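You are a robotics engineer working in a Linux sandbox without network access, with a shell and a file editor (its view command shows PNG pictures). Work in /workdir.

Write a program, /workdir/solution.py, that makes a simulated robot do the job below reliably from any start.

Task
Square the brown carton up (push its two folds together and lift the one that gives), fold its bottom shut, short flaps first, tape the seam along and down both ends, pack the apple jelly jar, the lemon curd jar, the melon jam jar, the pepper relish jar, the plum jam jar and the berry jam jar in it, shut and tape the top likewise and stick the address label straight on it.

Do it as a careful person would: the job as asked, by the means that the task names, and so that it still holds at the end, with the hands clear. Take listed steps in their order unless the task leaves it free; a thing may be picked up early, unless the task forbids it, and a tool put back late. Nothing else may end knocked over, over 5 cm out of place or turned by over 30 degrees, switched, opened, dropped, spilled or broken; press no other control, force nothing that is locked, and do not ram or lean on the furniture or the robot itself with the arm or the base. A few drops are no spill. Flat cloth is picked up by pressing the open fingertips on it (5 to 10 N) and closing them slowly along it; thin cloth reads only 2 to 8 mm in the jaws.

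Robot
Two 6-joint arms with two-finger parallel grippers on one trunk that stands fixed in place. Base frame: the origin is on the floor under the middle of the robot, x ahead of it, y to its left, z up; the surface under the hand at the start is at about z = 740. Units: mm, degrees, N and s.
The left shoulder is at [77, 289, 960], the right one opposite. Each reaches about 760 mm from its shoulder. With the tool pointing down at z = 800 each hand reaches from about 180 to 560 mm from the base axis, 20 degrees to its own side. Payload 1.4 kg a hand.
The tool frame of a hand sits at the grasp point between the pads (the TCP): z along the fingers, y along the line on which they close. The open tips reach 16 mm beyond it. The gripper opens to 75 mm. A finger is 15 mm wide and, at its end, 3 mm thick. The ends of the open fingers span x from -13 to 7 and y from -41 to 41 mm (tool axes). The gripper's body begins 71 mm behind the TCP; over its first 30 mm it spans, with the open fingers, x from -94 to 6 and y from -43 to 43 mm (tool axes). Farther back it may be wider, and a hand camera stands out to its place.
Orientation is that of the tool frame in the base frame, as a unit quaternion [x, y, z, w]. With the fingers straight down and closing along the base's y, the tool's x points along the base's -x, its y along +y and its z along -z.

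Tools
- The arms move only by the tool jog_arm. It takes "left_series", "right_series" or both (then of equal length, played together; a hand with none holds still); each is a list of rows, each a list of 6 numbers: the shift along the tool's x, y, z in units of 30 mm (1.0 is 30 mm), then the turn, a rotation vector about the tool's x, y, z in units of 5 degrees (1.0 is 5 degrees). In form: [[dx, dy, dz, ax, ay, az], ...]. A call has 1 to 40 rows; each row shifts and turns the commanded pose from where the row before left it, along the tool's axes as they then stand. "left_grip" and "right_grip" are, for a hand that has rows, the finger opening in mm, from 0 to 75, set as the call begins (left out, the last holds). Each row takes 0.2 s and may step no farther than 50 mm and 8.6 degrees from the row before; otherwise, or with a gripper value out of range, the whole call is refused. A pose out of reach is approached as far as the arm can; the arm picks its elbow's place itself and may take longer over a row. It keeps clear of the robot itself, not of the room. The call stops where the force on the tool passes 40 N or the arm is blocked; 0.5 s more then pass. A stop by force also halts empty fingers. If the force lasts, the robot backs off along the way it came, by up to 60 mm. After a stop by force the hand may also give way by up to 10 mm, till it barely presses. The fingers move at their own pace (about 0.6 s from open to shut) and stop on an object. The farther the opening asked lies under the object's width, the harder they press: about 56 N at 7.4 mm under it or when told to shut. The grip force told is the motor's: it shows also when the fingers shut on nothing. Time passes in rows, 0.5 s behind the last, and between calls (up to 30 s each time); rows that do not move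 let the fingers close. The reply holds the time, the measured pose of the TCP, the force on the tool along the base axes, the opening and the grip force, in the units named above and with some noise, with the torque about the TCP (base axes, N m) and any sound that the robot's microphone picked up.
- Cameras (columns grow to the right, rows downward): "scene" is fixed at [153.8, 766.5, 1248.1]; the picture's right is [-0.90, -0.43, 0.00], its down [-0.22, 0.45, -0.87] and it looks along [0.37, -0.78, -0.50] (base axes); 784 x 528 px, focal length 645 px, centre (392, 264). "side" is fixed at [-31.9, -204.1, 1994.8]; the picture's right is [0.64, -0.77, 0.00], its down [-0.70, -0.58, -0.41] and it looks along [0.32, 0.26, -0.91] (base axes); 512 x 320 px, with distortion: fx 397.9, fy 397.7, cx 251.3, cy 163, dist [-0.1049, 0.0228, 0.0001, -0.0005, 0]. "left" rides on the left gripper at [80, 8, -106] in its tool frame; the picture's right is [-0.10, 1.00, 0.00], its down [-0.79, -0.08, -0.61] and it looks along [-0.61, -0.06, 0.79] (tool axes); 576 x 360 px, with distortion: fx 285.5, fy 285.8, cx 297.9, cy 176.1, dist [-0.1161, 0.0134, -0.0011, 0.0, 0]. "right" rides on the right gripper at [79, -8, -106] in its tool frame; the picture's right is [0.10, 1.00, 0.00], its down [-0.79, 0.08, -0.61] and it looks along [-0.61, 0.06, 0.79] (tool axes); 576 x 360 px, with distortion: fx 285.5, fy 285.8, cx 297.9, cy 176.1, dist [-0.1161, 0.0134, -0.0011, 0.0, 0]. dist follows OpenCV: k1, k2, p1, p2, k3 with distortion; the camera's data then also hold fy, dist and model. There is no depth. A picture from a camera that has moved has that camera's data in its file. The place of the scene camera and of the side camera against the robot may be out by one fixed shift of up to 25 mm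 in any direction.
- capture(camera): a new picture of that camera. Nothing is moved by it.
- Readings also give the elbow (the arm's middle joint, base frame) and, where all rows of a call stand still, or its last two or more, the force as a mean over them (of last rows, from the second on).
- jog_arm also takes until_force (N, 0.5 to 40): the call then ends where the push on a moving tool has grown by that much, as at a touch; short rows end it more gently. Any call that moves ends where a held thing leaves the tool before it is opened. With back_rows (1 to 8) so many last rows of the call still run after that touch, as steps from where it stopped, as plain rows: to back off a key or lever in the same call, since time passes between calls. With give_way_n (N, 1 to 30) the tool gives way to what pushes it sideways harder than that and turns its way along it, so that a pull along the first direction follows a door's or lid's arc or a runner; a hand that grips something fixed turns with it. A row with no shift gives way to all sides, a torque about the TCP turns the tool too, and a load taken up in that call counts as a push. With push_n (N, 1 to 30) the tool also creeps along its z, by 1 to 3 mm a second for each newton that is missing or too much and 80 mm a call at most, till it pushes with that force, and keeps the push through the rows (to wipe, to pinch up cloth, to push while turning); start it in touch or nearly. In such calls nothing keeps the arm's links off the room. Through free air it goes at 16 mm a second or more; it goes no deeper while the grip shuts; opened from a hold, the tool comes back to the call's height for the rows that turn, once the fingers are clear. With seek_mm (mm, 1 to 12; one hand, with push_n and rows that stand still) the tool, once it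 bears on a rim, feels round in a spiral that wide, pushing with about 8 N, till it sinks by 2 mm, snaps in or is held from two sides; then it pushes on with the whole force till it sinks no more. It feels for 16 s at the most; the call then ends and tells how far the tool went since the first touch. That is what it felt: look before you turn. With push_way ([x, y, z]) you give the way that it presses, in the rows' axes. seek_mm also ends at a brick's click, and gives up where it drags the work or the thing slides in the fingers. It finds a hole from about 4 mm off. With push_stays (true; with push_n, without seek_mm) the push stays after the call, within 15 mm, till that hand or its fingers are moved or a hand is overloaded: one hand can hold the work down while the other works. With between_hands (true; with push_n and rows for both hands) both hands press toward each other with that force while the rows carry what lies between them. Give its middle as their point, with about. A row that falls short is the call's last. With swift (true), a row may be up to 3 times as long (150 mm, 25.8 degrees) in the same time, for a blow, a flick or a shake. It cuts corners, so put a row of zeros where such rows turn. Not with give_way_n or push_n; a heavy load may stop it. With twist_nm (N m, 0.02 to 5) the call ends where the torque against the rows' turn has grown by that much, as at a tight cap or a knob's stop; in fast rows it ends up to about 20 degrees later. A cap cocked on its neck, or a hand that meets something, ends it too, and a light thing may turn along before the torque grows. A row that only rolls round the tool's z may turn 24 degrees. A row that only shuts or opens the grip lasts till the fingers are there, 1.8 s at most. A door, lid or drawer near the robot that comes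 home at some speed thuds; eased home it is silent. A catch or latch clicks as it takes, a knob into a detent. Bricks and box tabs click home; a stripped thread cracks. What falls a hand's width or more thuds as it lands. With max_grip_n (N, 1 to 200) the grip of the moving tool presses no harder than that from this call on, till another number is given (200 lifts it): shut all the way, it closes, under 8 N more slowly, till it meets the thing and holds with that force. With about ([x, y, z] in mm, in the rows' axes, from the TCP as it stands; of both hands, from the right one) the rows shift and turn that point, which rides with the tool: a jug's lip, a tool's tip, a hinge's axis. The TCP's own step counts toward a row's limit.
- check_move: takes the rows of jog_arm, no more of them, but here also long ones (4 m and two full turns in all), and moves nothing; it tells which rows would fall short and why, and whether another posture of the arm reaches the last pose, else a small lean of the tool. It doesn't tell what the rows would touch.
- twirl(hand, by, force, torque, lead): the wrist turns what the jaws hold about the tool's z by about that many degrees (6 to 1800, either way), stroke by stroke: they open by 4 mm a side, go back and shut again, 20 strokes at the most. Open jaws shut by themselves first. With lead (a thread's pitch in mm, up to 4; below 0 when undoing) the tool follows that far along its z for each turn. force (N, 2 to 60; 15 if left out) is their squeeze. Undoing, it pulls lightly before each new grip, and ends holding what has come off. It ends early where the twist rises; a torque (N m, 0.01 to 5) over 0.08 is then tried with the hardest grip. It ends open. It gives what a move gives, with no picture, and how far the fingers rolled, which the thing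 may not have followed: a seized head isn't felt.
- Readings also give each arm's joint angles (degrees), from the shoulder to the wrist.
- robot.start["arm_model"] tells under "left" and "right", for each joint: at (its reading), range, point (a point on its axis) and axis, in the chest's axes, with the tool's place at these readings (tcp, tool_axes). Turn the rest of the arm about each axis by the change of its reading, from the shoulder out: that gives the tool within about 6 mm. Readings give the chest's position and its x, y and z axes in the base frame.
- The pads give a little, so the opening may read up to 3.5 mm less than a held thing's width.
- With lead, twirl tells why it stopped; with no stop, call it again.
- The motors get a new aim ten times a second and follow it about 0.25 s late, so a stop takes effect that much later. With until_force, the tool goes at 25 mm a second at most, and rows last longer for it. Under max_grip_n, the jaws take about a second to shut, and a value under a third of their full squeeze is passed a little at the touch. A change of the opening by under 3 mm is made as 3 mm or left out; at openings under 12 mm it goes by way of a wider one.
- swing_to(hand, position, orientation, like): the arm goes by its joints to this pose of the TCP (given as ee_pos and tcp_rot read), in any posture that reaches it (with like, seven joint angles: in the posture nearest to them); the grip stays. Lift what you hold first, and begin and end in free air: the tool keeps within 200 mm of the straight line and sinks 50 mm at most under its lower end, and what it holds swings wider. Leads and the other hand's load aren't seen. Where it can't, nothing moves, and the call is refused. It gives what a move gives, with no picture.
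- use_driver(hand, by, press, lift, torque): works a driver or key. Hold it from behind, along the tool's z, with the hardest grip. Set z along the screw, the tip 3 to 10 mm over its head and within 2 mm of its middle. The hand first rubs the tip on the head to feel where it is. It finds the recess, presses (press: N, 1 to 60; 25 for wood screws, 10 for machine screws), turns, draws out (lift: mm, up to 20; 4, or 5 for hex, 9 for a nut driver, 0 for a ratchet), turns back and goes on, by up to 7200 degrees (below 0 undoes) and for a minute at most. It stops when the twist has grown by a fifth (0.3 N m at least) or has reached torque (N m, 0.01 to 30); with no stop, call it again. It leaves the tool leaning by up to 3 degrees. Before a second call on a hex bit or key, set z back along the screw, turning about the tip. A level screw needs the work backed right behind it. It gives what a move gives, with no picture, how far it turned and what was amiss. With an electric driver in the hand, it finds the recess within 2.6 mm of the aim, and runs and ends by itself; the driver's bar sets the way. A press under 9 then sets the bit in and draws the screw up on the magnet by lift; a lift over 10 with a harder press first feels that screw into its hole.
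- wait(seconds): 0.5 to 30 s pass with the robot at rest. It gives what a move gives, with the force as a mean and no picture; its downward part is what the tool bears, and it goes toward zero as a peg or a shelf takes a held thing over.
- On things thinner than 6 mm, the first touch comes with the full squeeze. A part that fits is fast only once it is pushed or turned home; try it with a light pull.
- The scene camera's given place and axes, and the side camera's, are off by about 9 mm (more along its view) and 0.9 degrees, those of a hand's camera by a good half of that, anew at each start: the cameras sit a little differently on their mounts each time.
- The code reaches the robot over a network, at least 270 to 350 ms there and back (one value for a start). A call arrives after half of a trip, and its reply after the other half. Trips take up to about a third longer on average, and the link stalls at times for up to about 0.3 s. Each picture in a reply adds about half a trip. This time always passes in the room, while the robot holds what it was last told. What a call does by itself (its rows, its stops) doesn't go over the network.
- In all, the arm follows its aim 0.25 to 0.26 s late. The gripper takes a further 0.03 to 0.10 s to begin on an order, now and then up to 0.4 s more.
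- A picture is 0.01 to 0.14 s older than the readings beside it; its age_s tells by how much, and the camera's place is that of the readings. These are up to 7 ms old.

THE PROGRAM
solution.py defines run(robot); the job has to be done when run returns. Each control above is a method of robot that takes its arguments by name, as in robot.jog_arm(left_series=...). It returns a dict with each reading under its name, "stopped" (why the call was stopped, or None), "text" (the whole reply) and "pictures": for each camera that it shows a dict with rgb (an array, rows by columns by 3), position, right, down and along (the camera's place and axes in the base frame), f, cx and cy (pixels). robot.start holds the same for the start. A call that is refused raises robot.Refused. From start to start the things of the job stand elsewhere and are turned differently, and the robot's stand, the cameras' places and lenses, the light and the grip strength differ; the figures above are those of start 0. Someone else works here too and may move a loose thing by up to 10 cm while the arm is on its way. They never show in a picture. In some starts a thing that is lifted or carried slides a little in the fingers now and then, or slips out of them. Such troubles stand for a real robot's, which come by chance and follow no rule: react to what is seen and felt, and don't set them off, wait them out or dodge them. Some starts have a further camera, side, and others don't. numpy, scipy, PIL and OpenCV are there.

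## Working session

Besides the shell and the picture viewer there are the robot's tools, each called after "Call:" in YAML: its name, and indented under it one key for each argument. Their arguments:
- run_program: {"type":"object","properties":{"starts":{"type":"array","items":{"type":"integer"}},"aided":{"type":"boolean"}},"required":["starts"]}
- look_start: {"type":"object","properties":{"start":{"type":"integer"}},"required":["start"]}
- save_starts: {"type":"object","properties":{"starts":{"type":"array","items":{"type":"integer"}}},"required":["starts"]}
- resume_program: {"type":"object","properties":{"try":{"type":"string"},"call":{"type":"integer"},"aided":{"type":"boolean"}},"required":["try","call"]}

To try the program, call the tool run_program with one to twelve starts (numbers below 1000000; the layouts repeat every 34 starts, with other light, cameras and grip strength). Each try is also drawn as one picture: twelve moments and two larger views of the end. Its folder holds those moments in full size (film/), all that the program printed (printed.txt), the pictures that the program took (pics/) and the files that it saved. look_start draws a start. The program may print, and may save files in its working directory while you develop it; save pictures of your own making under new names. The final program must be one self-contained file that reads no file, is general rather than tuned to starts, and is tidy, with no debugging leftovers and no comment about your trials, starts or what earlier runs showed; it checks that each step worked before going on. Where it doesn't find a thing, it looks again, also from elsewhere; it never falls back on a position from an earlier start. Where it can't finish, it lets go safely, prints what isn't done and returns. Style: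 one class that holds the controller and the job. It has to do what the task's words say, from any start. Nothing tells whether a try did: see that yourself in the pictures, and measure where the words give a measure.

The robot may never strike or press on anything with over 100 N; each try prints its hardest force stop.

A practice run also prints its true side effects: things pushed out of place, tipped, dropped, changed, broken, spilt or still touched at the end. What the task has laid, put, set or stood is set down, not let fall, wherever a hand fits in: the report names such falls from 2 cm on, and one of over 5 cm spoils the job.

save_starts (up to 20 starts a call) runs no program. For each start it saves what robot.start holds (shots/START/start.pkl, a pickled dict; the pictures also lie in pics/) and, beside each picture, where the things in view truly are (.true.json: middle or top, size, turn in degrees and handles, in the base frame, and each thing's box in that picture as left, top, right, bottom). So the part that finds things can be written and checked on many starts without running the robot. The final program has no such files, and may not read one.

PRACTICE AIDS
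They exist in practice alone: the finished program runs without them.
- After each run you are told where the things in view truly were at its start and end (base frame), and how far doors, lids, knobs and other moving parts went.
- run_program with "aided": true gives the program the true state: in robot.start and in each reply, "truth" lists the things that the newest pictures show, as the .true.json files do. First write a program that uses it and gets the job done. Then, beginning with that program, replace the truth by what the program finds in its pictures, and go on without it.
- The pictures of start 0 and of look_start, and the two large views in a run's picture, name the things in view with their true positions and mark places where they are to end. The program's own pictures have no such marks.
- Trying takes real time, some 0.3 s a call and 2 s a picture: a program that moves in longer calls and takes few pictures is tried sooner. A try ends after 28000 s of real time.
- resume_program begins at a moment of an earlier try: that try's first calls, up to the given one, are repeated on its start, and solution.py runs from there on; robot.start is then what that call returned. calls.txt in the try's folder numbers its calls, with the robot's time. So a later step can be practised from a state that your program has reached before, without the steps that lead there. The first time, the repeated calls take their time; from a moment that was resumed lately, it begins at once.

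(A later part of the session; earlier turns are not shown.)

```bash
cd /workdir; cat src/38_kinds.py src/39_poses.py src/40_motion.py
```

```text
# A kind of thing at x = y = yaw = 0: what is looked for in pictures, the tone inside that, and the
# blocks that the arms keep clear of.
Kind = namedtuple("Kind", "shape tone solid")

JAR_HUES = {"apple jelly": 112, "lemon curd": 48, "melon jam": 21, "pepper relish": 1, "plum jam": 277, "berry jam": 225}
JAR = Kind(circle(Z * JAR_TOP, 16), pale_tone, drum(Z * (TABLE + JAR_TOP) / 2, 24.5, (JAR_TOP - TABLE) / 2))
GUN_MIDDLE = TABLE + 29
HANDLE = Block(vec(-92, -17, GUN_MIDDLE), np.eye(3), vec(59, 11, 20))
HUB = vec(33, 8, TABLE + 54.5)
KINDS = {
    **dict.fromkeys(JAR_HUES, JAR),
    "flat": Kind(FLAT_OUTLINE, lit_card_tone, (standing((0, 0), 0, (253, 363, 13)),)),
    "gun": Kind(joined(block_shape([HANDLE], 10), circle(HUB, 36)._replace(blocks=drum(HUB, 36, 0.05, 12))), red_tone,
                (HANDLE, standing((33, 8), 0, (105, 105, 58)), standing((112, -28), -42, (100, 50, 58)))),
    "label": Kind(rectangle(Z * LABEL_HEIGHT, LABEL_SIZE), white_tone,
                  (standing((26, 0), 0, (120, 120, 75)), Block(Z * LABEL_HEIGHT, np.eye(3), vec(57, 38, 1)))),
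    "leaflet": Kind(line(vec(0, -210, TABLE), vec(0, 210, TABLE)), green_tone,
                    (Block(vec(68, 0, TABLE + 133), ry(27), vec(6, 220, 155)), standing((120, 0), 0, (200, 440, 30)))),
    "table edge": Kind(line(vec(0, 420, TABLE), vec(0, -180, TABLE)), green_tone, ()),
    "clutter": Kind(None, None, (standing((500, 100), 0, (660, 1200, 95)), standing((800, 100), 0, (320, 1200, 290)))),
}


# ---------------------------------------------------------------- how the hands meet the things

PAD = vec(-3, 0, 0)
NIP = vec(-3, 0, 8)
KNUCKLE = vec(-3, 0, 13)
ROLLER = vec(141.5, -50.5, GUN_MIDDLE)
ON_TOP, ON_END = LONG_HINGE + 13.5, LONG / 2 + 16  # the roller's axis on the shut carton, from the carton's middle
ASIDE = -410.0  # jars wait to the right of this y
ABOUT_JAR = 68  # the opening with which the fingers go about a jar
CARRY_HEIGHT = TABLE + 35  # where a jar is held to be moved on the table
# The hand on the gun's handle, in the gun's axes: as it can be taken where it lies, and as it is used.
GUN_CARRY = Way(vec(-68, -17, GUN_MIDDLE - 4), lean(0, 24))
GUN_USE = Way(vec(-65, -17, GUN_MIDDLE - 8), ry(-15) @ DOWN @ rz(180))
GUN_BALLS = vec([-135, -17, 0, 22], [-45, -17, 0, 22], [105, -25, 0, 28], [141, -50, -14, 15], [141, -50, 14, 15],
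                *[(33 + 30 * cos(a), 8 + 30 * sin(a), 0, 29) for a in range(0, 360, 60)]) + (0, 0, GUN_MIDDLE, 0)
# Where the jars go: along the carton, the TCP's place across it, the hand's tilt along and across it,
# and the height at which the jar is held.
Slot = namedtuple("Slot", "along across tilt side hold")
SLOTS = [Slot(along, across, tilt, side, hold) for along, tilt, hold in ((-73, 40, 772), (68, 3, 780), (-5, 0, 778))
         for across, side in ((-23, -13), (28, 18))]


def stretch(spot):
    """How far a spot on the table is from the right arm's foot."""
    return np.linalg.norm((spot - shoulder("right"))[:2])


def raised(way, by):
    return way._replace(p=way.p + Z * by, force=NONE)


def backed(way, by):
    return way._replace(p=way.p - way.R[:, 2] * by, force=NONE)


def over(way, share=1.0):
    """Above and behind a way point, where the hand's camera sees what the hand is going for."""
    return raised(backed(way, 40 * share), 40 * share)


def stepped(places):
    """A path through places (x, y, yaw) in short steps."""
    return np.vstack([places[0], *(np.linspace(a, b, 2 + int(np.linalg.norm((b - a) * (1, 1, 3)) / 15))[1:]
                                   for a, b in zip(places, places[1:]))])


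def heading(carton):
    """The azimuth of the direction across the carton's length."""
    return atan(carton.axes[0, 0], -carton.axes[1, 0])


def within(carton, along, across, up):
    return carton.centre + carton.axes @ vec(along, across, up)


def aimed(azimuth, tilt, x):
    """The axes of a tool that is tilted toward an azimuth, with its x as near as may be to a direction."""
    z = lean(azimuth, tilt)[:, 2]
    return frame(z, cross(z, x))


def sheared(carton, corner):
    """The carton with another corner angle and its front wall where it was."""
    shift = vec(cos(corner) - cos(carton.corner), sin(corner) - sin(carton.corner), 0) * SHORT / 2
    return carton._replace(centre=within(carton, *shift), corner=corner)


def folded(carton, flap, fold):
    return carton._replace(upper=np.where(np.arange(4) == flap, fold, carton.upper))


def at_fold(hand, flat, inward, height, tilt=18, force=NONE):
    """Shut fingers beside a fold of the flat carton, some way inward of it."""
    side = SIDE[hand]
    R = rz(flat[2]) @ rx(-side * tilt) @ ry(-np.interp(flat[0], (400, 520), (0, 25))) @ DOWN
    point = vec(*flat[:2], TABLE + height) + rz(flat[2]) @ Y * side * ((LONG + SHORT) / 2 - inward)
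    return place(point, R, rz(flat[2]) @ force)


def opening_shift(flat):
    """How far the carton slides to the right as it opens, to stay within the right hand's reach."""
    return np.clip(flat[1] - 70, 0, 150)


def opening_ways(flat, corner, squeeze=0, felt=None):
    """Both hands at the folds of the carton opened that far; felt tells where they met the folds."""
    (left, left_up), (right, right_up) = ((felt or {}).get(hand, (-6, 3)) for hand in HANDS)
    shift, climb = np.interp(corner, (55, 90), (0, opening_shift(flat))), np.interp(corner, (45, 58), (0, 12))
    rise = (SHORT - 2) * sin(corner) - np.interp(corner, (50, 90), (0, 14))
    return {"left": at_fold("left", flat, left + shift + climb * cos(corner) / max(sin(corner), 0.5), left_up + climb,
                            np.interp(corner, (60, 90), (18, 34)), -squeeze * Y),
            "right": at_fold("right", flat, right - shift + SHORT * (1 - cos(corner)), right_up + rise,
                             np.interp(corner, (50, 90), (18, 28)), squeeze * Y)}


def opened(flat):
    """The lying carton as it springs back after the opening."""
    return resting(sheared(flat_carton(*(flat - opening_shift(flat) * Y)), 44))


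def on_flap(carton, flap, fold, azimuth, tilt, up=62, along=0, off=0, push=0, extra=NONE):
    """Shut fingertips on an upper flap: the left hand's on the left or back one, else the right hand's."""
    (middle, out, level), (e, _, a) = walls(carton)[flap], carton.axes.T
    side = 1 if flap in (LEFT, BACK) else -1
    rising, inward = a * cos(fold) - out * sin(fold), -out * cos(fold) - a * sin(fold)
    hinge = middle + a * (SHORT_HINGE, LONG_HINGE)[flap // 2] + level * along
    R = aimed(heading(carton) - side * azimuth, tilt, -side * e if flap > RIGHT else out)
    return place(hinge + rising * up - inward * (9 + off), R, inward * push + extra, KNUCKLE)


def nip_front(hand, carton):
    """The fingers about the top of the front flap, on the hand's own side."""
    (middle, _, e), (_, n, a) = walls(carton)[FRONT], carton.axes.T
    side = SIDE[hand]
    R = turn(-side * 18 * n) @ frame(-a, side * n)
    return place(middle - e * side * 72 + a * (LONG_HINGE + FLAP - 22), R, at=NIP)


def nip_upper(carton, bend=0):
    """The right hand's fingers about the flap of the wall that is uppermost in the lying carton."""
    (middle, _, e), (_, n, a) = walls(carton)[BACK], carton.axes.T
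    R = turn(-bend * e) @ turn(30 * n) @ frame(-a, -n)
    return place(middle - e * 30 + a * (LONG_HINGE + FLAP - 22), R, at=NIP)


def nip_back(carton, fold):
    """The left hand's fingers about the left end of the back flap."""
    e, n, a = carton.axes.T
    rising = a * cos(fold) - n * sin(fold)
    z = e * cos(22) - rising * sin(22)
    return place(within(carton, -90, (SHORT + CARD) / 2, LONG_HINGE) + rising * 50, frame(z, cross(rising, z)), at=NIP)


def on_short_flaps(carton, height, along=0, push=0):
    """The right hand's open fingers, one on each short flap."""
    e, _, a = carton.axes.T
    return place(within(carton, along, -25, SHORT_HINGE + 2 + height), turn(20 * e) @ frame(-a, -e), -a * push)


def on_long_flaps(carton, height, push=0):
    """The right hand's open fingers, one on each long flap."""
    R = lean(heading(carton) + 90, 45)
    return place(within(carton, 85, 0, LONG_HINGE + 2 + height), R, -Z * push)


def on_front_edge(carton, height, force=NONE):
    """The right hand's shut fingers on the shut carton, laid low to leave the seam free."""
    return place(within(carton, -5, -57, LONG_HINGE + 2.5 + height), lean(heading(carton) - 12, 73, -100), force)


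def on_gun(gun, grasp):
    return Way(vec(*gun[:2], 0) + rz(gun[2]) @ grasp.p, rz(gun[2]) @ grasp.R)


def rolling(carton, along, up, slope, force=NONE, across=0):
    """The left hand with the gun's roller at a place of the carton and its nose sloping to the right."""
    e, _, a = carton.axes.T
    nose, keel = e * sin(slope) - a * cos(slope), e * cos(slope) + a * sin(slope)
    R = np.column_stack([nose, keel, cross(nose, keel)]) @ GUN_USE.R
    return place(within(carton, along, across, up), R, carton.axes @ force, GUN_USE.R.T @ (ROLLER - GUN_USE.p))


def clasp(hand, pivot, azimuth, roll, off=0, push=0):
    """Open fingertips against the end wall on the hand's side, rolled about the carton's length."""
    inward, under = rz(azimuth) @ -Y * SIDE[hand], rz(azimuth) @ ry(-roll) @ -Z
    z, x = inward * cos(12) + under * sin(12), under * cos(12) - inward * sin(12)
    return place(pivot - inward * (LONG / 2 + CARD + off), frame(z, cross(z, x)), inward * push, (-8, 0, 16))


def on_jar(spot, azimuth, tilt, height):
    """The fingers about a jar; a hand that lies low takes it nearer to its tips."""
    return place(vec(*spot[:2], height), lean(azimuth, tilt), at=PAD + Z * np.interp(tilt, (45, 63, 65), (0, 11, 20)))


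def in_carton(carton, along, across, height, tilt, side=0):
    """The right hand with a jar in the open carton."""
    R = turn(side * carton.axes[:, 0]) @ lean(heading(carton) + 90, tilt)
    return place(vec(*within(carton, along, across, 0)[:2], height), R, at=PAD)


def into_slot(carton, slot):
    """The way down to a jar's slot, with the wrist and the camera clear of the flaps."""
    entry, tilt = min(slot.along, 30) + 15 * (slot.along < -30), max(slot.tilt, 15)
    return [in_carton(carton, entry, 0, 975, tilt), in_carton(carton, entry, 0, 935, tilt),
            in_carton(carton, slot.along, 0, 850, slot.tilt),
            *(in_carton(carton, slot.along, slot.across, slot.hold + up, slot.tilt, slot.side) for up in (38, 12))]


def level_hand(point, azimuth):
    """The right hand nearly level, with its fingers one above the other."""
    return place(point, lean(azimuth, 57, 90))


class Packer:
    """The controller of both arms and the packing job."""

    class Failed(Exception):
        """A step that could not be done."""

    def __init__(self, robot):
        self.robot = robot
        self.reading = robot.start
        self.error = {h: np.zeros(len(ARM_SPREAD)) for h in HANDS}
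        self.error["scene"] = np.zeros(6)
        self.load = {h: (0.0, NONE) for h in HANDS}
        self.sense = {h: np.zeros(6) for h in HANDS}
        self.trim = {h: np.zeros(6) for h in HANDS}
        self.holding = self.taken = None
        self.carried = {h: np.zeros((0, 4)) for h in HANDS}
        self.places, self.parking, self.packed = {"clutter": NONE}, {}, []
        self.carton = self.gun_home = None
        self.gains = {camera: white_balance(robot.start["pictures"][camera]["rgb"]) for camera in self.error}
        self.aim, self.meant, self.way, self.seat = {}, {}, {}, {}
        for hand in HANDS:
            self.resync(hand)
            (p, R), (eye, axes) = self.pose(hand), camera_pose(robot.start["pictures"][hand])
            self.seat[hand] = (R.T @ (eye - p), R.T @ axes)

    def note(self, *words):
        pass

    def require(self, condition, otherwise):
        if not condition:
            raise self.Failed(otherwise)

    # ------------------------------------------------------------ where the hands are

    def joints(self, hand):
        R = Rotation.from_quat(self.reading[hand + "_tcp_rot"]).as_matrix()
        return inverse(hand, np.array(self.reading[hand + "_ee_pos"]), R)[0]

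    def opening(self, hand):
        return self.reading[hand + "_opening"]

    def burden(self, hand, q, force=NONE, at=TIP):
        """Joint torques for what the hand carries and for the force that it exerts."""
        weight, centre = self.load[hand]
        return torques(hand, q, weight * Z, centre) + torques(hand, q, force, at)

    def links(self, hand, q):
        """The angles of the links when the motors read q."""
        way = self.way.get(hand, Way(NONE, DOWN))
        return q + droop(hand, q, self.burden(hand, q, way.force, way.at)) - PLAY * self.sense[hand]

    def pose(self, hand):
        """The TCP's true pose, as far as it is known."""
        return true_pose(hand, self.links(hand, self.joints(hand)), self.error[hand])

    def point(self, hand, at=TIP):
        p, R = self.pose(hand)
        return p + R @ at

    def resync(self, hand):
        """After a call that fell short the arm's aim is where it stands."""
        self.aim[hand] = self.meant[hand] = self.joints(hand)
        self.trim[hand] = np.zeros(6)
        self.way.pop(hand, None)
        self.way[hand] = Way(*self.pose(hand))

    def solve(self, hand, way):
        """The joint readings at which the hand truly is at a way point."""
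        q = true_inverse(hand, way.p, way.R, self.error[hand])
        return q - droop(hand, q, self.burden(hand, q, way.force, way.at))

    # ------------------------------------------------------------ moving

    def aims_along(self, hand, ways):
        """Joint aims that make up for the arm's give and friction along a path."""
        aims = []
        for way in ways:
            q = self.solve(hand, way)
            step = (q - self.meant[hand]) / 0.25
            self.sense[hand] = np.clip(self.sense[hand] + step, -1, 1)
            self.meant[hand], self.way[hand] = q, way
            lead = GIVE * self.burden(hand, q, way.force, way.at) + (FRICTION + PLAY) * self.sense[hand]
            aims.append(np.clip(q + lead + self.trim[hand], LOW + 0.5, HIGH - 0.5))
        return aims

    def rows(self, hand, start, aims):
        p, R = forward(hand, start)
        rows = []
        for q in aims:
            p1, R1 = forward(hand, q)
            rows.append(np.r_[R.T @ (p1 - p) / 30, turn_of(R.T @ R1) / 5])
            p, R = p1, R1
        return np.array(rows)

    def play(self, aims, grip=None, rest=1):
        """Run series of joint aims; fails where the robot stops short."""
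        series = {h: [self.aim[h]] for h in aims}
        for k in range(max(len(a) for a in aims.values()) + rest):
            goal = {h: a[min(k, len(a) - 1)] for h, a in aims.items()}
            sizes = np.array([self.rows(h, series[h][-1], [goal[h]])[0] for h in aims])
            shift, swing = np.linalg.norm(sizes.reshape(-1, 2, 3), axis=2).max(0) * (30, 5)
            count = 1 + int(max(shift / 45, swing / 8))
            for h in aims:
                series[h] += list(np.linspace(series[h][-1], goal[h], count + 1)[1:])
        for first in range(1, min(map(len, series.values())), 40):
            call = {h + "_grip": float(opening) for h, opening in (grip or {}).items()}
            for h in aims:
                part = series[h][first:first + 40]
                call[h + "_series"] = self.rows(h, self.aim[h], part).tolist()
                self.aim[h] = part[-1]
            self.reading = self.robot.jog_arm(**call)
            why = self.reading["stopped"] or ""
            if "held thing left" in why and not self.holding:
                first += int(re.search(r"row (\d+)", why)[1]) - 1
                self.aim.update({h: self.joints(h) for h in aims})
                return self.play({h: series[h][first:] for h in aims}, grip, 0)
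            if why or "out of reach" in self.reading["text"]:
                for h in aims:
                    self.resync(h)
                raise self.Failed(why or "a place was out of reach")

    def move(self, paths, step=20, swing=5, **options):
        """Take one hand or both along straight pieces through way points, in step."""
        fine = {h: [self.way[h]] for h in paths}
        for k in range(max(len(p) for p in paths.values())):
            legs = {h: (fine[h][-1], p[min(k, len(p) - 1)]) for h, p in paths.items()}
            count = 1 + int(max(max(np.linalg.norm(b.p - a.p) / step,
                                    np.linalg.norm(turn_of(a.R.T @ b.R)) / swing,
                                    np.linalg.norm(b.force - a.force) / 3) for a, b in legs.values()))
            for h, (a, b) in legs.items():
                fine[h] += [blend(a, b, (i + 1) / count) for i in range(count)]
        self.play({h: self.aims_along(h, fine[h][1:]) for h in paths}, **options)

    def settle(self, *hands):
        """Bring hands in free air the last millimetres to their way points."""
        for _ in range(2):
            aims = {}
            for h in hands:
                if np.linalg.norm(self.miss(h)) < 1.5:
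                    continue
                short = np.clip(self.meant[h] + PLAY * self.sense[h] - self.joints(h), -5, 5)
                short[np.abs(short) < 0.12] = 0
                sense = np.where(short == 0, self.sense[h], np.sign(short))
                self.trim[h] = np.clip(self.trim[h] + 0.4 * short, -3, 3)
                aims[h] = [self.aim[h] + short + 0.8 * FRICTION * (sense - self.sense[h])]
                self.sense[h] = sense
            if not aims:
                break
            self.play(aims, rest=2)

    def go(self, hand, *ways, grip=None, exact=False, **options):
        self.move({hand: ways}, grip=None if grip is None else {hand: grip}, rest=2 if exact else 1, **options)
        if exact:
            self.settle(hand)

    def grip(self, hand, opening):
        self.play({hand: [self.aim[hand]]}, grip={hand: opening}, rest=3)
        return self.opening(hand)

    def rest(self, hand):
        self.play({hand: [self.aim[hand]]}, rest=1)

    def shifted(self, hand, by):
        return self.way[hand]._replace(p=self.way[hand].p + by, force=NONE)

    def miss(self, hand):
        """From where the hand is meant to be to where it is."""
        way = self.way[hand]
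        return self.point(hand, way.at) - way.p - way.R @ way.at

    def feel(self, ways, tries=2):
        """Press hands on surfaces with their way points' forces; gives how far beyond these the surfaces lie."""
        depths = dict.fromkeys(ways, 0.0)
        for _ in range(tries):
            self.move({h: [w._replace(p=w.p + unit(w.force) * depths[h])] for h, w in ways.items()}, step=5, rest=2)
            depths = {h: depths[h] + self.miss(h) @ unit(w.force) for h, w in ways.items()}
        return depths

    # ------------------------------------------------------------ keeping clear

    def reach(self, hand, way):
        """The arm's posture at a way point, and how many degrees it keeps from its limits."""
        return inverse(hand, way.p - self.error[hand][FOOT], way.R)

    def posture(self, hand):
        return self.reach(hand, self.way[hand])[0]

    def arm(self, hand, q, balls):
        return arm_balls(hand, q, balls) + (*self.error[hand][FOOT], 0)

    def arm_now(self, hand):
        return self.arm(hand, self.posture(hand), self.balls(hand))

    def balls(self, hand, opening=None):
        opening = self.opening(hand) if opening is None else opening
        return np.vstack([hand_balls(hand, opening), self.carried[hand]])

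    def obstacles(self, but=()):
        things = {name: placed_blocks(KINDS[name].solid, vec(x, y, 0), rz(yaw)) for name, (x, y, yaw) in self.places.items()}
        things.update(table=[TABLE_TOP], carton=carton_blocks(self.carton) if self.carton else [])
        return stacked(ROBOT_BODY + [b for name, blocks in things.items() if name not in but for b in blocks])

    def clearance(self, hand, opening=None, but=()):
        """A function that tells how far a posture of the arm keeps from everything else."""
        other = OTHER[hand]
        balls, beside, blocks = self.balls(hand, opening), self.arm_now(other), self.obstacles([*but, self.holding])

        def clearance(q):
            arm = self.arm(hand, q, balls)
            return min(np.inf if other in but else gap(arm, beside),
                       gap(arm[:len(balls)], arm[-4:]), block_gap(arm[:-3], blocks))
        return clearance

    def room(self, hand, opening, but=()):
        """A function that tells how much room, in reach and among things, a hand has at way points."""
        clearance = self.clearance(hand, opening, [*but, OTHER[hand]])

        def room(*ways):
            postures, margins = zip(*(self.reach(hand, way) for way in ways))
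            reach = min(margins)
            return min(CLEAR, 2 * reach, *(map(clearance, postures) if reach > 0 else ())) + min(reach, 30) / 20
        return room

    def room_for(self, blocks, but=()):
        """How far blocks on the table keep from the things there."""
        points = block_shape(blocks, 40).points
        return min(CLEAR, block_gap(np.column_stack([points, 0 * points[:, 0]]), self.obstacles([*but, "table"])))

    def travel(self, hand, way, grip=None, exact=False):
        """Take a hand to a way point round whatever is known to be in the way."""
        goal, margin = self.reach(hand, way)
        self.require(margin > -5, f"the {hand} hand cannot reach its place")
        above = [self.reach(hand, raised(backed(end, back), up)) for end in (self.way[hand], way)
                 for up, back in ((40, 0), (90, 0), (150, 0), (220, 0), (0, 50), (40, 50), (90, 100))]
        clearance = self.clearance(hand, max(self.opening(hand), grip or 0))
        path = route(self.posture(hand), goal, clearance, [q for q, left in above if left > -20])
        self.require(path is not None, f"there is no free way for the {hand} hand")
        ways = []
        for a, b in zip(path, path[1:]):
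            count = 1 + int(np.abs(b - a) @ vec(1, 1, 1, 0.6, 0.6, 0.6) / 8)
            poses = [forward(hand, q) for q in np.linspace(a, b, count + 1)[[*range(1, count + 1), count]]]
            ways += [Way(p + self.error[hand][FOOT], R) for p, R in poses]
        self.play({hand: self.aims_along(hand, ways[:-2] + [way])}, rest=2 if exact else 1,
                  grip=None if grip is None else {hand: grip})
        if exact:
            self.settle(hand)
```

```bash
cd /workdir; cat src/55_watching.py src/60_jars.py src/65_opening.py
```

```text
    # ------------------------------------------------------------ following things

    def locate(self, name, views, reach):
        """Look for a thing near where it was; False if it is not there."""
        if name in JAR_HUES:
            return name in self.find_jars(views, self.places[name], reach)
        turns = np.arange(-8, 9, 4) if reach < 50 else np.arange(-88, 89, 8)
        return self.find(name, views, self.places[name], reach, turns, 6 if reach < 50 else 12)

    def seek(self, hand, name):
        """Find a thing again, from more and more places."""
        views = []
        for rank in range(4):
            views += self.inspect(hand, vec(*self.places[name][:2], TABLE + 30), rank=rank)
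            if any(self.locate(name, views, reach) for reach in (36, 144, 144 + 48 * rank)):
                return
        raise self.Failed(f"cannot find the {name}")

    def approach(self, hand, name, hover, opening):
        """Bring a hand to hover(place) of a thing, and see from there that the thing is still in that place."""
        for _ in range(4):
            before = self.places[name]
            self.travel(hand, hover(before), grip=opening, exact=True)
            if not self.locate(name, self.look(hand), 24):
                self.seek(hand, name)
            elif np.linalg.norm(self.places[name][:2] - before[:2]) < 12:
                return
        raise self.Failed(f"the {name} does not stay in its place")

    def fitted(self, views, guess, reach):
        """The carton fitted to its outline in pictures, and the share of the outline that was found."""
        shape, turns = block_shape(carton_blocks(guess)), np.arange(-12, 13, 4) * (1 + reach // 60)
        for shift, _ in peaks(*search(views, card_tone, shape, guess.centre, reach, reach / 6, turns), 1):
            guess = changed(guess, np.r_[shift, np.zeros(5)])
        spread = np.r_[10, 10, 4, 1.5 if guess.corner > 80 else 6, np.where(guess.upper > 0, 8, 4)]
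        change, share = fit(views, card_tone, lambda v: block_shape(carton_blocks(changed(guess, v))),
                            np.zeros(8), spread, (14, 9, 6, 4, 3))
        return changed(guess, change), share

    def track(self, hand, *others):
        """Look at the opened carton with a free hand, and note how it stands: about as it is
        thought to, or as one of the other guesses."""
        views = []
        for rank in range(3):
            views += self.inspect(hand, self.carton.centre, rank=rank) + self.look("scene")[rank > 0:]
            for reach in (36, 120):
                carton, share = max((self.fitted(views, guess, reach) for guess in (self.carton, *others)),
                                    key=lambda result: result[1])
                self.note("carton", reach, share)
                if share > 0.35:
                    self.carton = carton
                    return
        raise self.Failed("cannot make out how the carton stands")

    # ------------------------------------------------------------ carrying

    def take(self, hand, name, width, weight=0, centre=NONE, balls=()):
        """Shut the fingers on a thing of about that width, and from now on reckon with its load."""
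        opening = self.grip(hand, max(width - 10, 0))
        self.require(abs(opening - width) < min(5, 0.75 * width), f"the {hand} hand missed the {name}")
        self.holding, self.load[hand], self.carried[hand] = name, (weight, centre), np.reshape(balls, (-1, 4))
        self.taken = hand, self.way[hand], opening

    def release(self, hand, opening):
        self.holding, self.load[hand], self.carried[hand] = None, (0.0, NONE), np.zeros((0, 4))
        self.grip(hand, opening)

    def set_down(self, hand, way, opening):
        """Lower what is held till something bears it, and let it go."""
        self.go(hand, raised(way, 8), step=10)
        self.load[hand] = (0.0, NONE)
        self.go(hand, raised(way, -2), step=5)
        self.release(hand, opening)

    def strokes(self, hand, name, path, contact, opening):
        """Ways for fingertips to go with a point of a thing through places (x, y, yaw), each as far as
        it can, the longest first. Open fingers turn with the thing."""
        room, strokes = self.room(hand, opening, [name, "table"]), []
        for azimuth, tilt in product(range(-180, 180, 20), (0, 15, 28)):
            ways = (place(at * (1, 1, 0) + rz(at[2]) @ contact, lean(azimuth + at[2] * bool(opening), tilt)) for at in path)
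            strokes.append(list(takewhile(lambda way: room(way, raised(way, 50)) > 8, ways)))
        return sorted(filter(len, strokes), key=lambda ways: -len(ways) - room(ways[0], ways[-1]) / 10)[:12]

    def slide(self, name, path, top, span, weight):
        """Press on top of a thing and slide it along a path: with both hands, span apart, if they
        can, else with one. Gives the place reached."""
        path = np.array(list(takewhile(lambda at: abs(at[2] - path[0, 2]) < 64, path)))
        across = rz(-(path[0, 2] + path[-1, 2]) / 2) @ Y * span / 2

        def length(pair):
            def apart(ways):
                return gap(*(self.arm(h, self.reach(h, way)[0], hand_balls(h, 0)) for h, way in zip(HANDS, ways))) > 12
            return len(list(takewhile(apart, zip(*pair))))
        pair = max(product(*(self.strokes(h, name, path, Z * top + across * SIDE[h], 0) for h in HANDS)), key=length, default=())
        if length(pair) >= min(len(path), 6):
            strokes, opening = {hand: ways[:length(pair)] for hand, ways in zip(HANDS, pair)}, 0
        else:
            singles = [(hand, ways) for hand, offset in product(HANDS, (NONE, X, -X, Y, -Y))
                       for ways in self.strokes(hand, name, path, Z * top + offset * span / 4, 75)[:1]]
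            self.require(singles, "cannot slide the carton")
            strokes, opening = dict([max(singles, key=lambda single: len(single[1]))]), 75
        for hand in HANDS:
            self.travel(hand, raised(strokes[hand][0], 45) if hand in strokes else self.parking[hand], grip=opening)
        self.settle(*strokes)
        depths = self.feel({hand: ways[0]._replace(force=-5 * Z) for hand, ways in strokes.items()})
        self.require(max(map(abs, depths.values())) < 11, "the fingers did not come down on the carton")
        press, drag = (8 + weight / 2) / len(strokes), (8 + 1.5 * weight) / 4 / len(strokes)

        def dragging(hand, way, toward):
            return raised(way, -depths[hand])._replace(force=unit(toward * (1, 1, 0) + 0.5 * Z) * (drag, drag, 0) - press * Z)
        self.move({hand: [dragging(hand, b, b.p - a.p) for a, b in zip(ways[:1] + ways, ways)]
                   for hand, ways in strokes.items()}, step=16, rest=2)
        for _ in range(2):
            short = {h: (ways[-1].p + ways[-1].R @ TIP - self.point(h)) * (1, 1, 0) for h, ways in strokes.items()}
            self.move({h: [dragging(h, raised(self.shifted(h, 0.7 * by), depths[h]), by)] for h, by in short.items()}, rest=2)
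        self.move({hand: [self.shifted(hand, NONE), self.shifted(hand, 50 * Z)] for hand in strokes})
        return path[min(map(len, strokes.values())) - 1]

    # ------------------------------------------------------------ the jars

    def jar_hold(self, hand, name, spot, tilt, height):
        """The roomiest way to hold a jar that stands on a spot, with its room."""
        room = self.room(hand, ABOUT_JAR, [name])
        ways = [on_jar(spot, azimuth, tilt, height) for azimuth in range(-180, 180, 10)]
        return max(((room(way, over(way), raised(way, 60)), way) for way in ways), key=lambda result: result[0])

    def pick_jar(self, hand, name, tilt, height):
        self.approach(hand, name, lambda spot: over(self.jar_hold(hand, name, spot, tilt, height)[1]), ABOUT_JAR)
        way = place(vec(*self.places[name][:2], height), self.way[hand].R, at=self.way[hand].at)
        self.go(hand, over(way, 0.6), way, step=10, exact=True)
        middle = way.at + way.R.T @ Z * ((TABLE + JAR_TOP) / 2 - height)
        self.take(hand, name, 50, JAR_WEIGHT, middle, [*middle, 33])
        self.go(hand, raised(way, 25), step=10)

    def free_spots(self, name, xs, ys):
        """Spots on the table where a jar has room, those nearest to the right arm first."""
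        obstacles, edge = self.obstacles([name, "table"]), self.places["table edge"][0]
        return sorted((vec(x, y, 0) for y, x in product(ys, xs)
                       if x > edge + 42 and block_gap(vec([x, y, JAR_TOP, 26]), obstacles) > 22), key=stretch)

    def jar_move(self, name):
        """A hand, a tilt and a way point that bring a jar aside, or else nearer; None if there is none."""
        first, count = max(self.places["table edge"][0] + 45, 280), len(self.jars_in_the_way())
        aside = self.free_spots(name, first + np.arange(3) * 84, ASIDE - np.arange(5) * 84)
        aside = aside[:count][::-1] + aside[count:count + 2]
        nearer = [spot for spot in self.free_spots(name, range(420, 601, 45), range(-300, 1, 50))
                  if stretch(spot) < stretch(self.places[name]) - 30]
        for least, (hand, spots) in product((6, 0, -6), (("right", aside), ("right", nearer), ("left", nearer))):
            tilts = [tilt for tilt in (10, 25, 40, -15, 50, 56, 63, 65)
                     if self.jar_hold(hand, name, self.places[name], tilt, CARRY_HEIGHT)[0] > least]
            for spot, tilt in product(spots, tilts):
                room, way = self.jar_hold(hand, name, spot, tilt, CARRY_HEIGHT)
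                if room > least:
                    return hand, tilt, way
        return None

    def jars_in_the_way(self):
        names = [name for name in JAR_HUES if self.places[name][1] > ASIDE + 25]
        return sorted(names, key=lambda name: stretch(self.places[name]))

    def clear_table(self):
        """Stand the jars at the side, and fetch those behind the carton once that has been drawn nearer."""
        for _ in range(14):
            waiting = self.jars_in_the_way()
            if not waiting:
                return
            name, move = next(((name, move) for name in waiting if (move := self.jar_move(name))), (None, None))
            if not move:
                self.slide_flat(self.turning_spot())
                self.require(any(map(self.jar_move, waiting)), f"cannot reach the {waiting[0]}")
                continue
            hand, tilt, way = move
            self.park(OTHER[hand])
            self.pick_jar(hand, name, tilt, CARRY_HEIGHT)
            self.travel(hand, raised(way, 25))
            self.set_down(hand, way, ABOUT_JAR)
            self.places[name] = vec(*(way.p + way.R @ way.at)[:2], 0)
            self.go(hand, over(way))
            if not self.locate(name, self.look(hand), 24):
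                self.seek(hand, name)
        raise self.Failed("the jars do not stay aside")

    def pack(self):
        for slot in SLOTS[len(self.packed):]:
            name = max((name for name in JAR_HUES if name not in self.packed), key=lambda name: stretch(self.places[name]) / 50
                       + min(self.jar_hold("right", name, self.places[name], slot.tilt, slot.hold)[0], 6))
            self.shift(self.work_spot(90).centre[:2], 40)
            self.pick_jar("right", name, slot.tilt, slot.hold)
            above, entry, *inside, down = into_slot(self.carton, slot)
            self.travel("right", above)
            self.go("right", entry, exact=True)
            self.go("right", *inside, step=10, exact=True)
            self.set_down("right", down, 60)
            self.packed.append(name)
            del self.places[name]
            self.go("right", *inside[::-1], entry, above, step=10)

    # ------------------------------------------------------------ opening the carton

    def flat_room(self, flat, more=0):
        """How far the flat carton, made that much longer, keeps from other things and from tipping off the table."""
        blocks = [standing(flat, flat[2], (2 * (LONG_HINGE + FLAP), LONG + SHORT + more, 13))]
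        return min(self.room_for(blocks, ["flat"]), flat[0] - self.places["table edge"][0] - 60)

    def turning_spot(self):
        """A near place of the flat carton where it can be turned any way."""
        spots = [vec(x, y, 0) for x, y in product(range(380, 481, 20), range(-80, 221, 20))]
        return max(spots, key=lambda spot: min(self.flat_room(spot + (0, 0, yaw)) for yaw in (-55, -35, 35, 55)) - spot[0] / 20)

    def opening_spot(self):
        """Where both hands have room to open the flat carton and to stand it up."""
        rooms = {hand: self.room(hand, 0, ["flat", "table"]) for hand in HANDS}

        def room(flat):
            lying = opened(flat)
            steps = [{hand: at_fold(hand, flat, -14, 0) for hand in HANDS}, *(opening_ways(flat, corner) for corner in (0, 60, 94))]
            return min(self.flat_room(flat, 20), self.room_for(carton_blocks(lying), ["flat"]),
                       rooms["right"](nip_upper(lying, 15), backed(nip_upper(lying, 15), 45)),
                       *(rooms[hand](*(ways[hand] for ways in steps)) for hand in HANDS))
        spots = [vec(x, y, 0) for x, y in product(range(460, 511, 10), range(-40, 241, 20))]
        return max(spots, key=lambda flat: min(room(flat), 20) - np.linalg.norm(flat - (490, 90, 0)) / 20)

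    def flat_path(self, goal):
        """Places through which the flat carton may slide to a goal: straight, or by way of a turn elsewhere."""
        start = self.places["flat"] * (1, 1, 0) + Z * wrap(self.places["flat"][2])
        spot = self.turning_spot()
        paths = [[start, goal], [start, spot + Z * start[2], goal], [start, spot + Z * start[2], spot, goal],
                 [start, vec(spot[0], *start[1:]), spot + Z * start[2], spot, goal], [start, start - 40 * Y, spot, goal]]
        return min(map(stepped, paths), key=lambda path: sum((CLEAR - self.flat_room(flat)) ** 2 + 10 for flat in path))

    def slide_flat(self, goal):
        for attempt in range(9):
            self.park("right")
            self.seek("left", "flat")
            off = self.places["flat"] - goal
            if np.linalg.norm(off[:2]) < 10 + attempt and abs(wrap(off[2])) < 3 + attempt / 2:
                return
            self.places["flat"] = self.slide("flat", self.flat_path(goal), TABLE + 13, 210, self.weight())
        raise self.Failed("the flat carton does not go to its place")

    def square_up(self):
        """Push the folds together and lift the right one, which gives."""
        self.slide_flat(self.opening_spot())
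        flat = self.places["flat"]
        for hand in HANDS:
            self.travel(hand, at_fold(hand, flat, -14, 50), grip=0)
        self.move({hand: [at_fold(hand, flat, -14, 15)] for hand in HANDS}, step=12)
        self.settle(*HANDS)
        sunk = self.feel({hand: at_fold(hand, flat, -14, 0, force=-3 * Z) for hand in HANDS})
        self.move({hand: [at_fold(hand, flat, -14, 4 - sunk[hand])] for hand in HANDS})
        met = self.feel({hand: at_fold(hand, flat, -4, 3 - sunk[hand], force=-5 * SIDE[hand] * Y) for hand in HANDS})
        self.require(abs(sum(met.values()) + 4) < 12, "the fingers did not meet the carton's folds")
        felt = {hand: (met[hand] - 4, 3 - sunk[hand]) for hand in HANDS}

        def follow(*stages):
            steps = [opening_ways(flat, corner, squeeze, felt) for corner, squeeze in stages]
            self.move({hand: [ways[hand] for ways in steps] for hand in HANDS}, step=5, rest=2)
            return np.linalg.norm(self.point("left") - self.point("right"))
        for squeeze in (11.5, 13, 14.5):
            shut = follow((0, squeeze))
            follow((10, squeeze))
            if follow((20, squeeze - 1.5), (35, 6)) < shut - 7:
                break
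            follow((15, 8), (0, 5))
        else:
            raise self.Failed("the carton's fold does not give")
        follow((50, 4), (58, 3), (70, 3), (80, 3), (94, 3))
        self.move({"right": [self.shifted("right", by) for by in ((0, -45, -5), (0, -110, -25), (0, -150, -25), (0, -150, 60))],
                   "left": [self.shifted("left", by) for by in (NONE, NONE, (0, 30, 10), (0, 60, 80))]}, step=5)
        del self.places["flat"]
        self.carton = opened(flat)

    def work_spot(self, lower):
        """The carton, with its lower flaps folded that far, where both hands have room to shut and tape it."""
        edge = self.places["table edge"][0]
        spots = [upright(x, y, lower=lower) for x, y in product(range(370, 461, 10), range(-40, 21, 10))]
        return max(spots, key=lambda carton: min(
            self.room_for(carton_blocks(carton), ["carton", "gun"]), carton.centre[0] - edge - (40 if lower else 72))
            - np.linalg.norm(carton.centre[:2] - (400, -20)) / 5)

    def stand_up(self):
        """Take the opened carton by a flap and stand it on its top flaps."""
        self.park("left")
        self.track("right", *(resting(sheared(self.carton, corner)) for corner in (30, 58)))
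        goal = sheared(self.work_spot(0), self.carton.corner)
        start, end = nip_upper(self.carton, 15), nip_upper(goal)
        self.travel("right", backed(start, 45), grip=40, exact=True)
        self.go("right", start, step=8)
        self.take("right", "carton", 2.6)
        self.go("right", *(raised(blend(start, end, t), 60 * sin(180 * t) + 10 * t) for t in np.linspace(0.2, 1, 5)), step=12)
        self.go("right", raised(end, -4), step=5)
        self.release("right", 30)
        self.carton = goal
        self.go("right", backed(end, 20), backed(nip_upper(goal, -8), 50))
```

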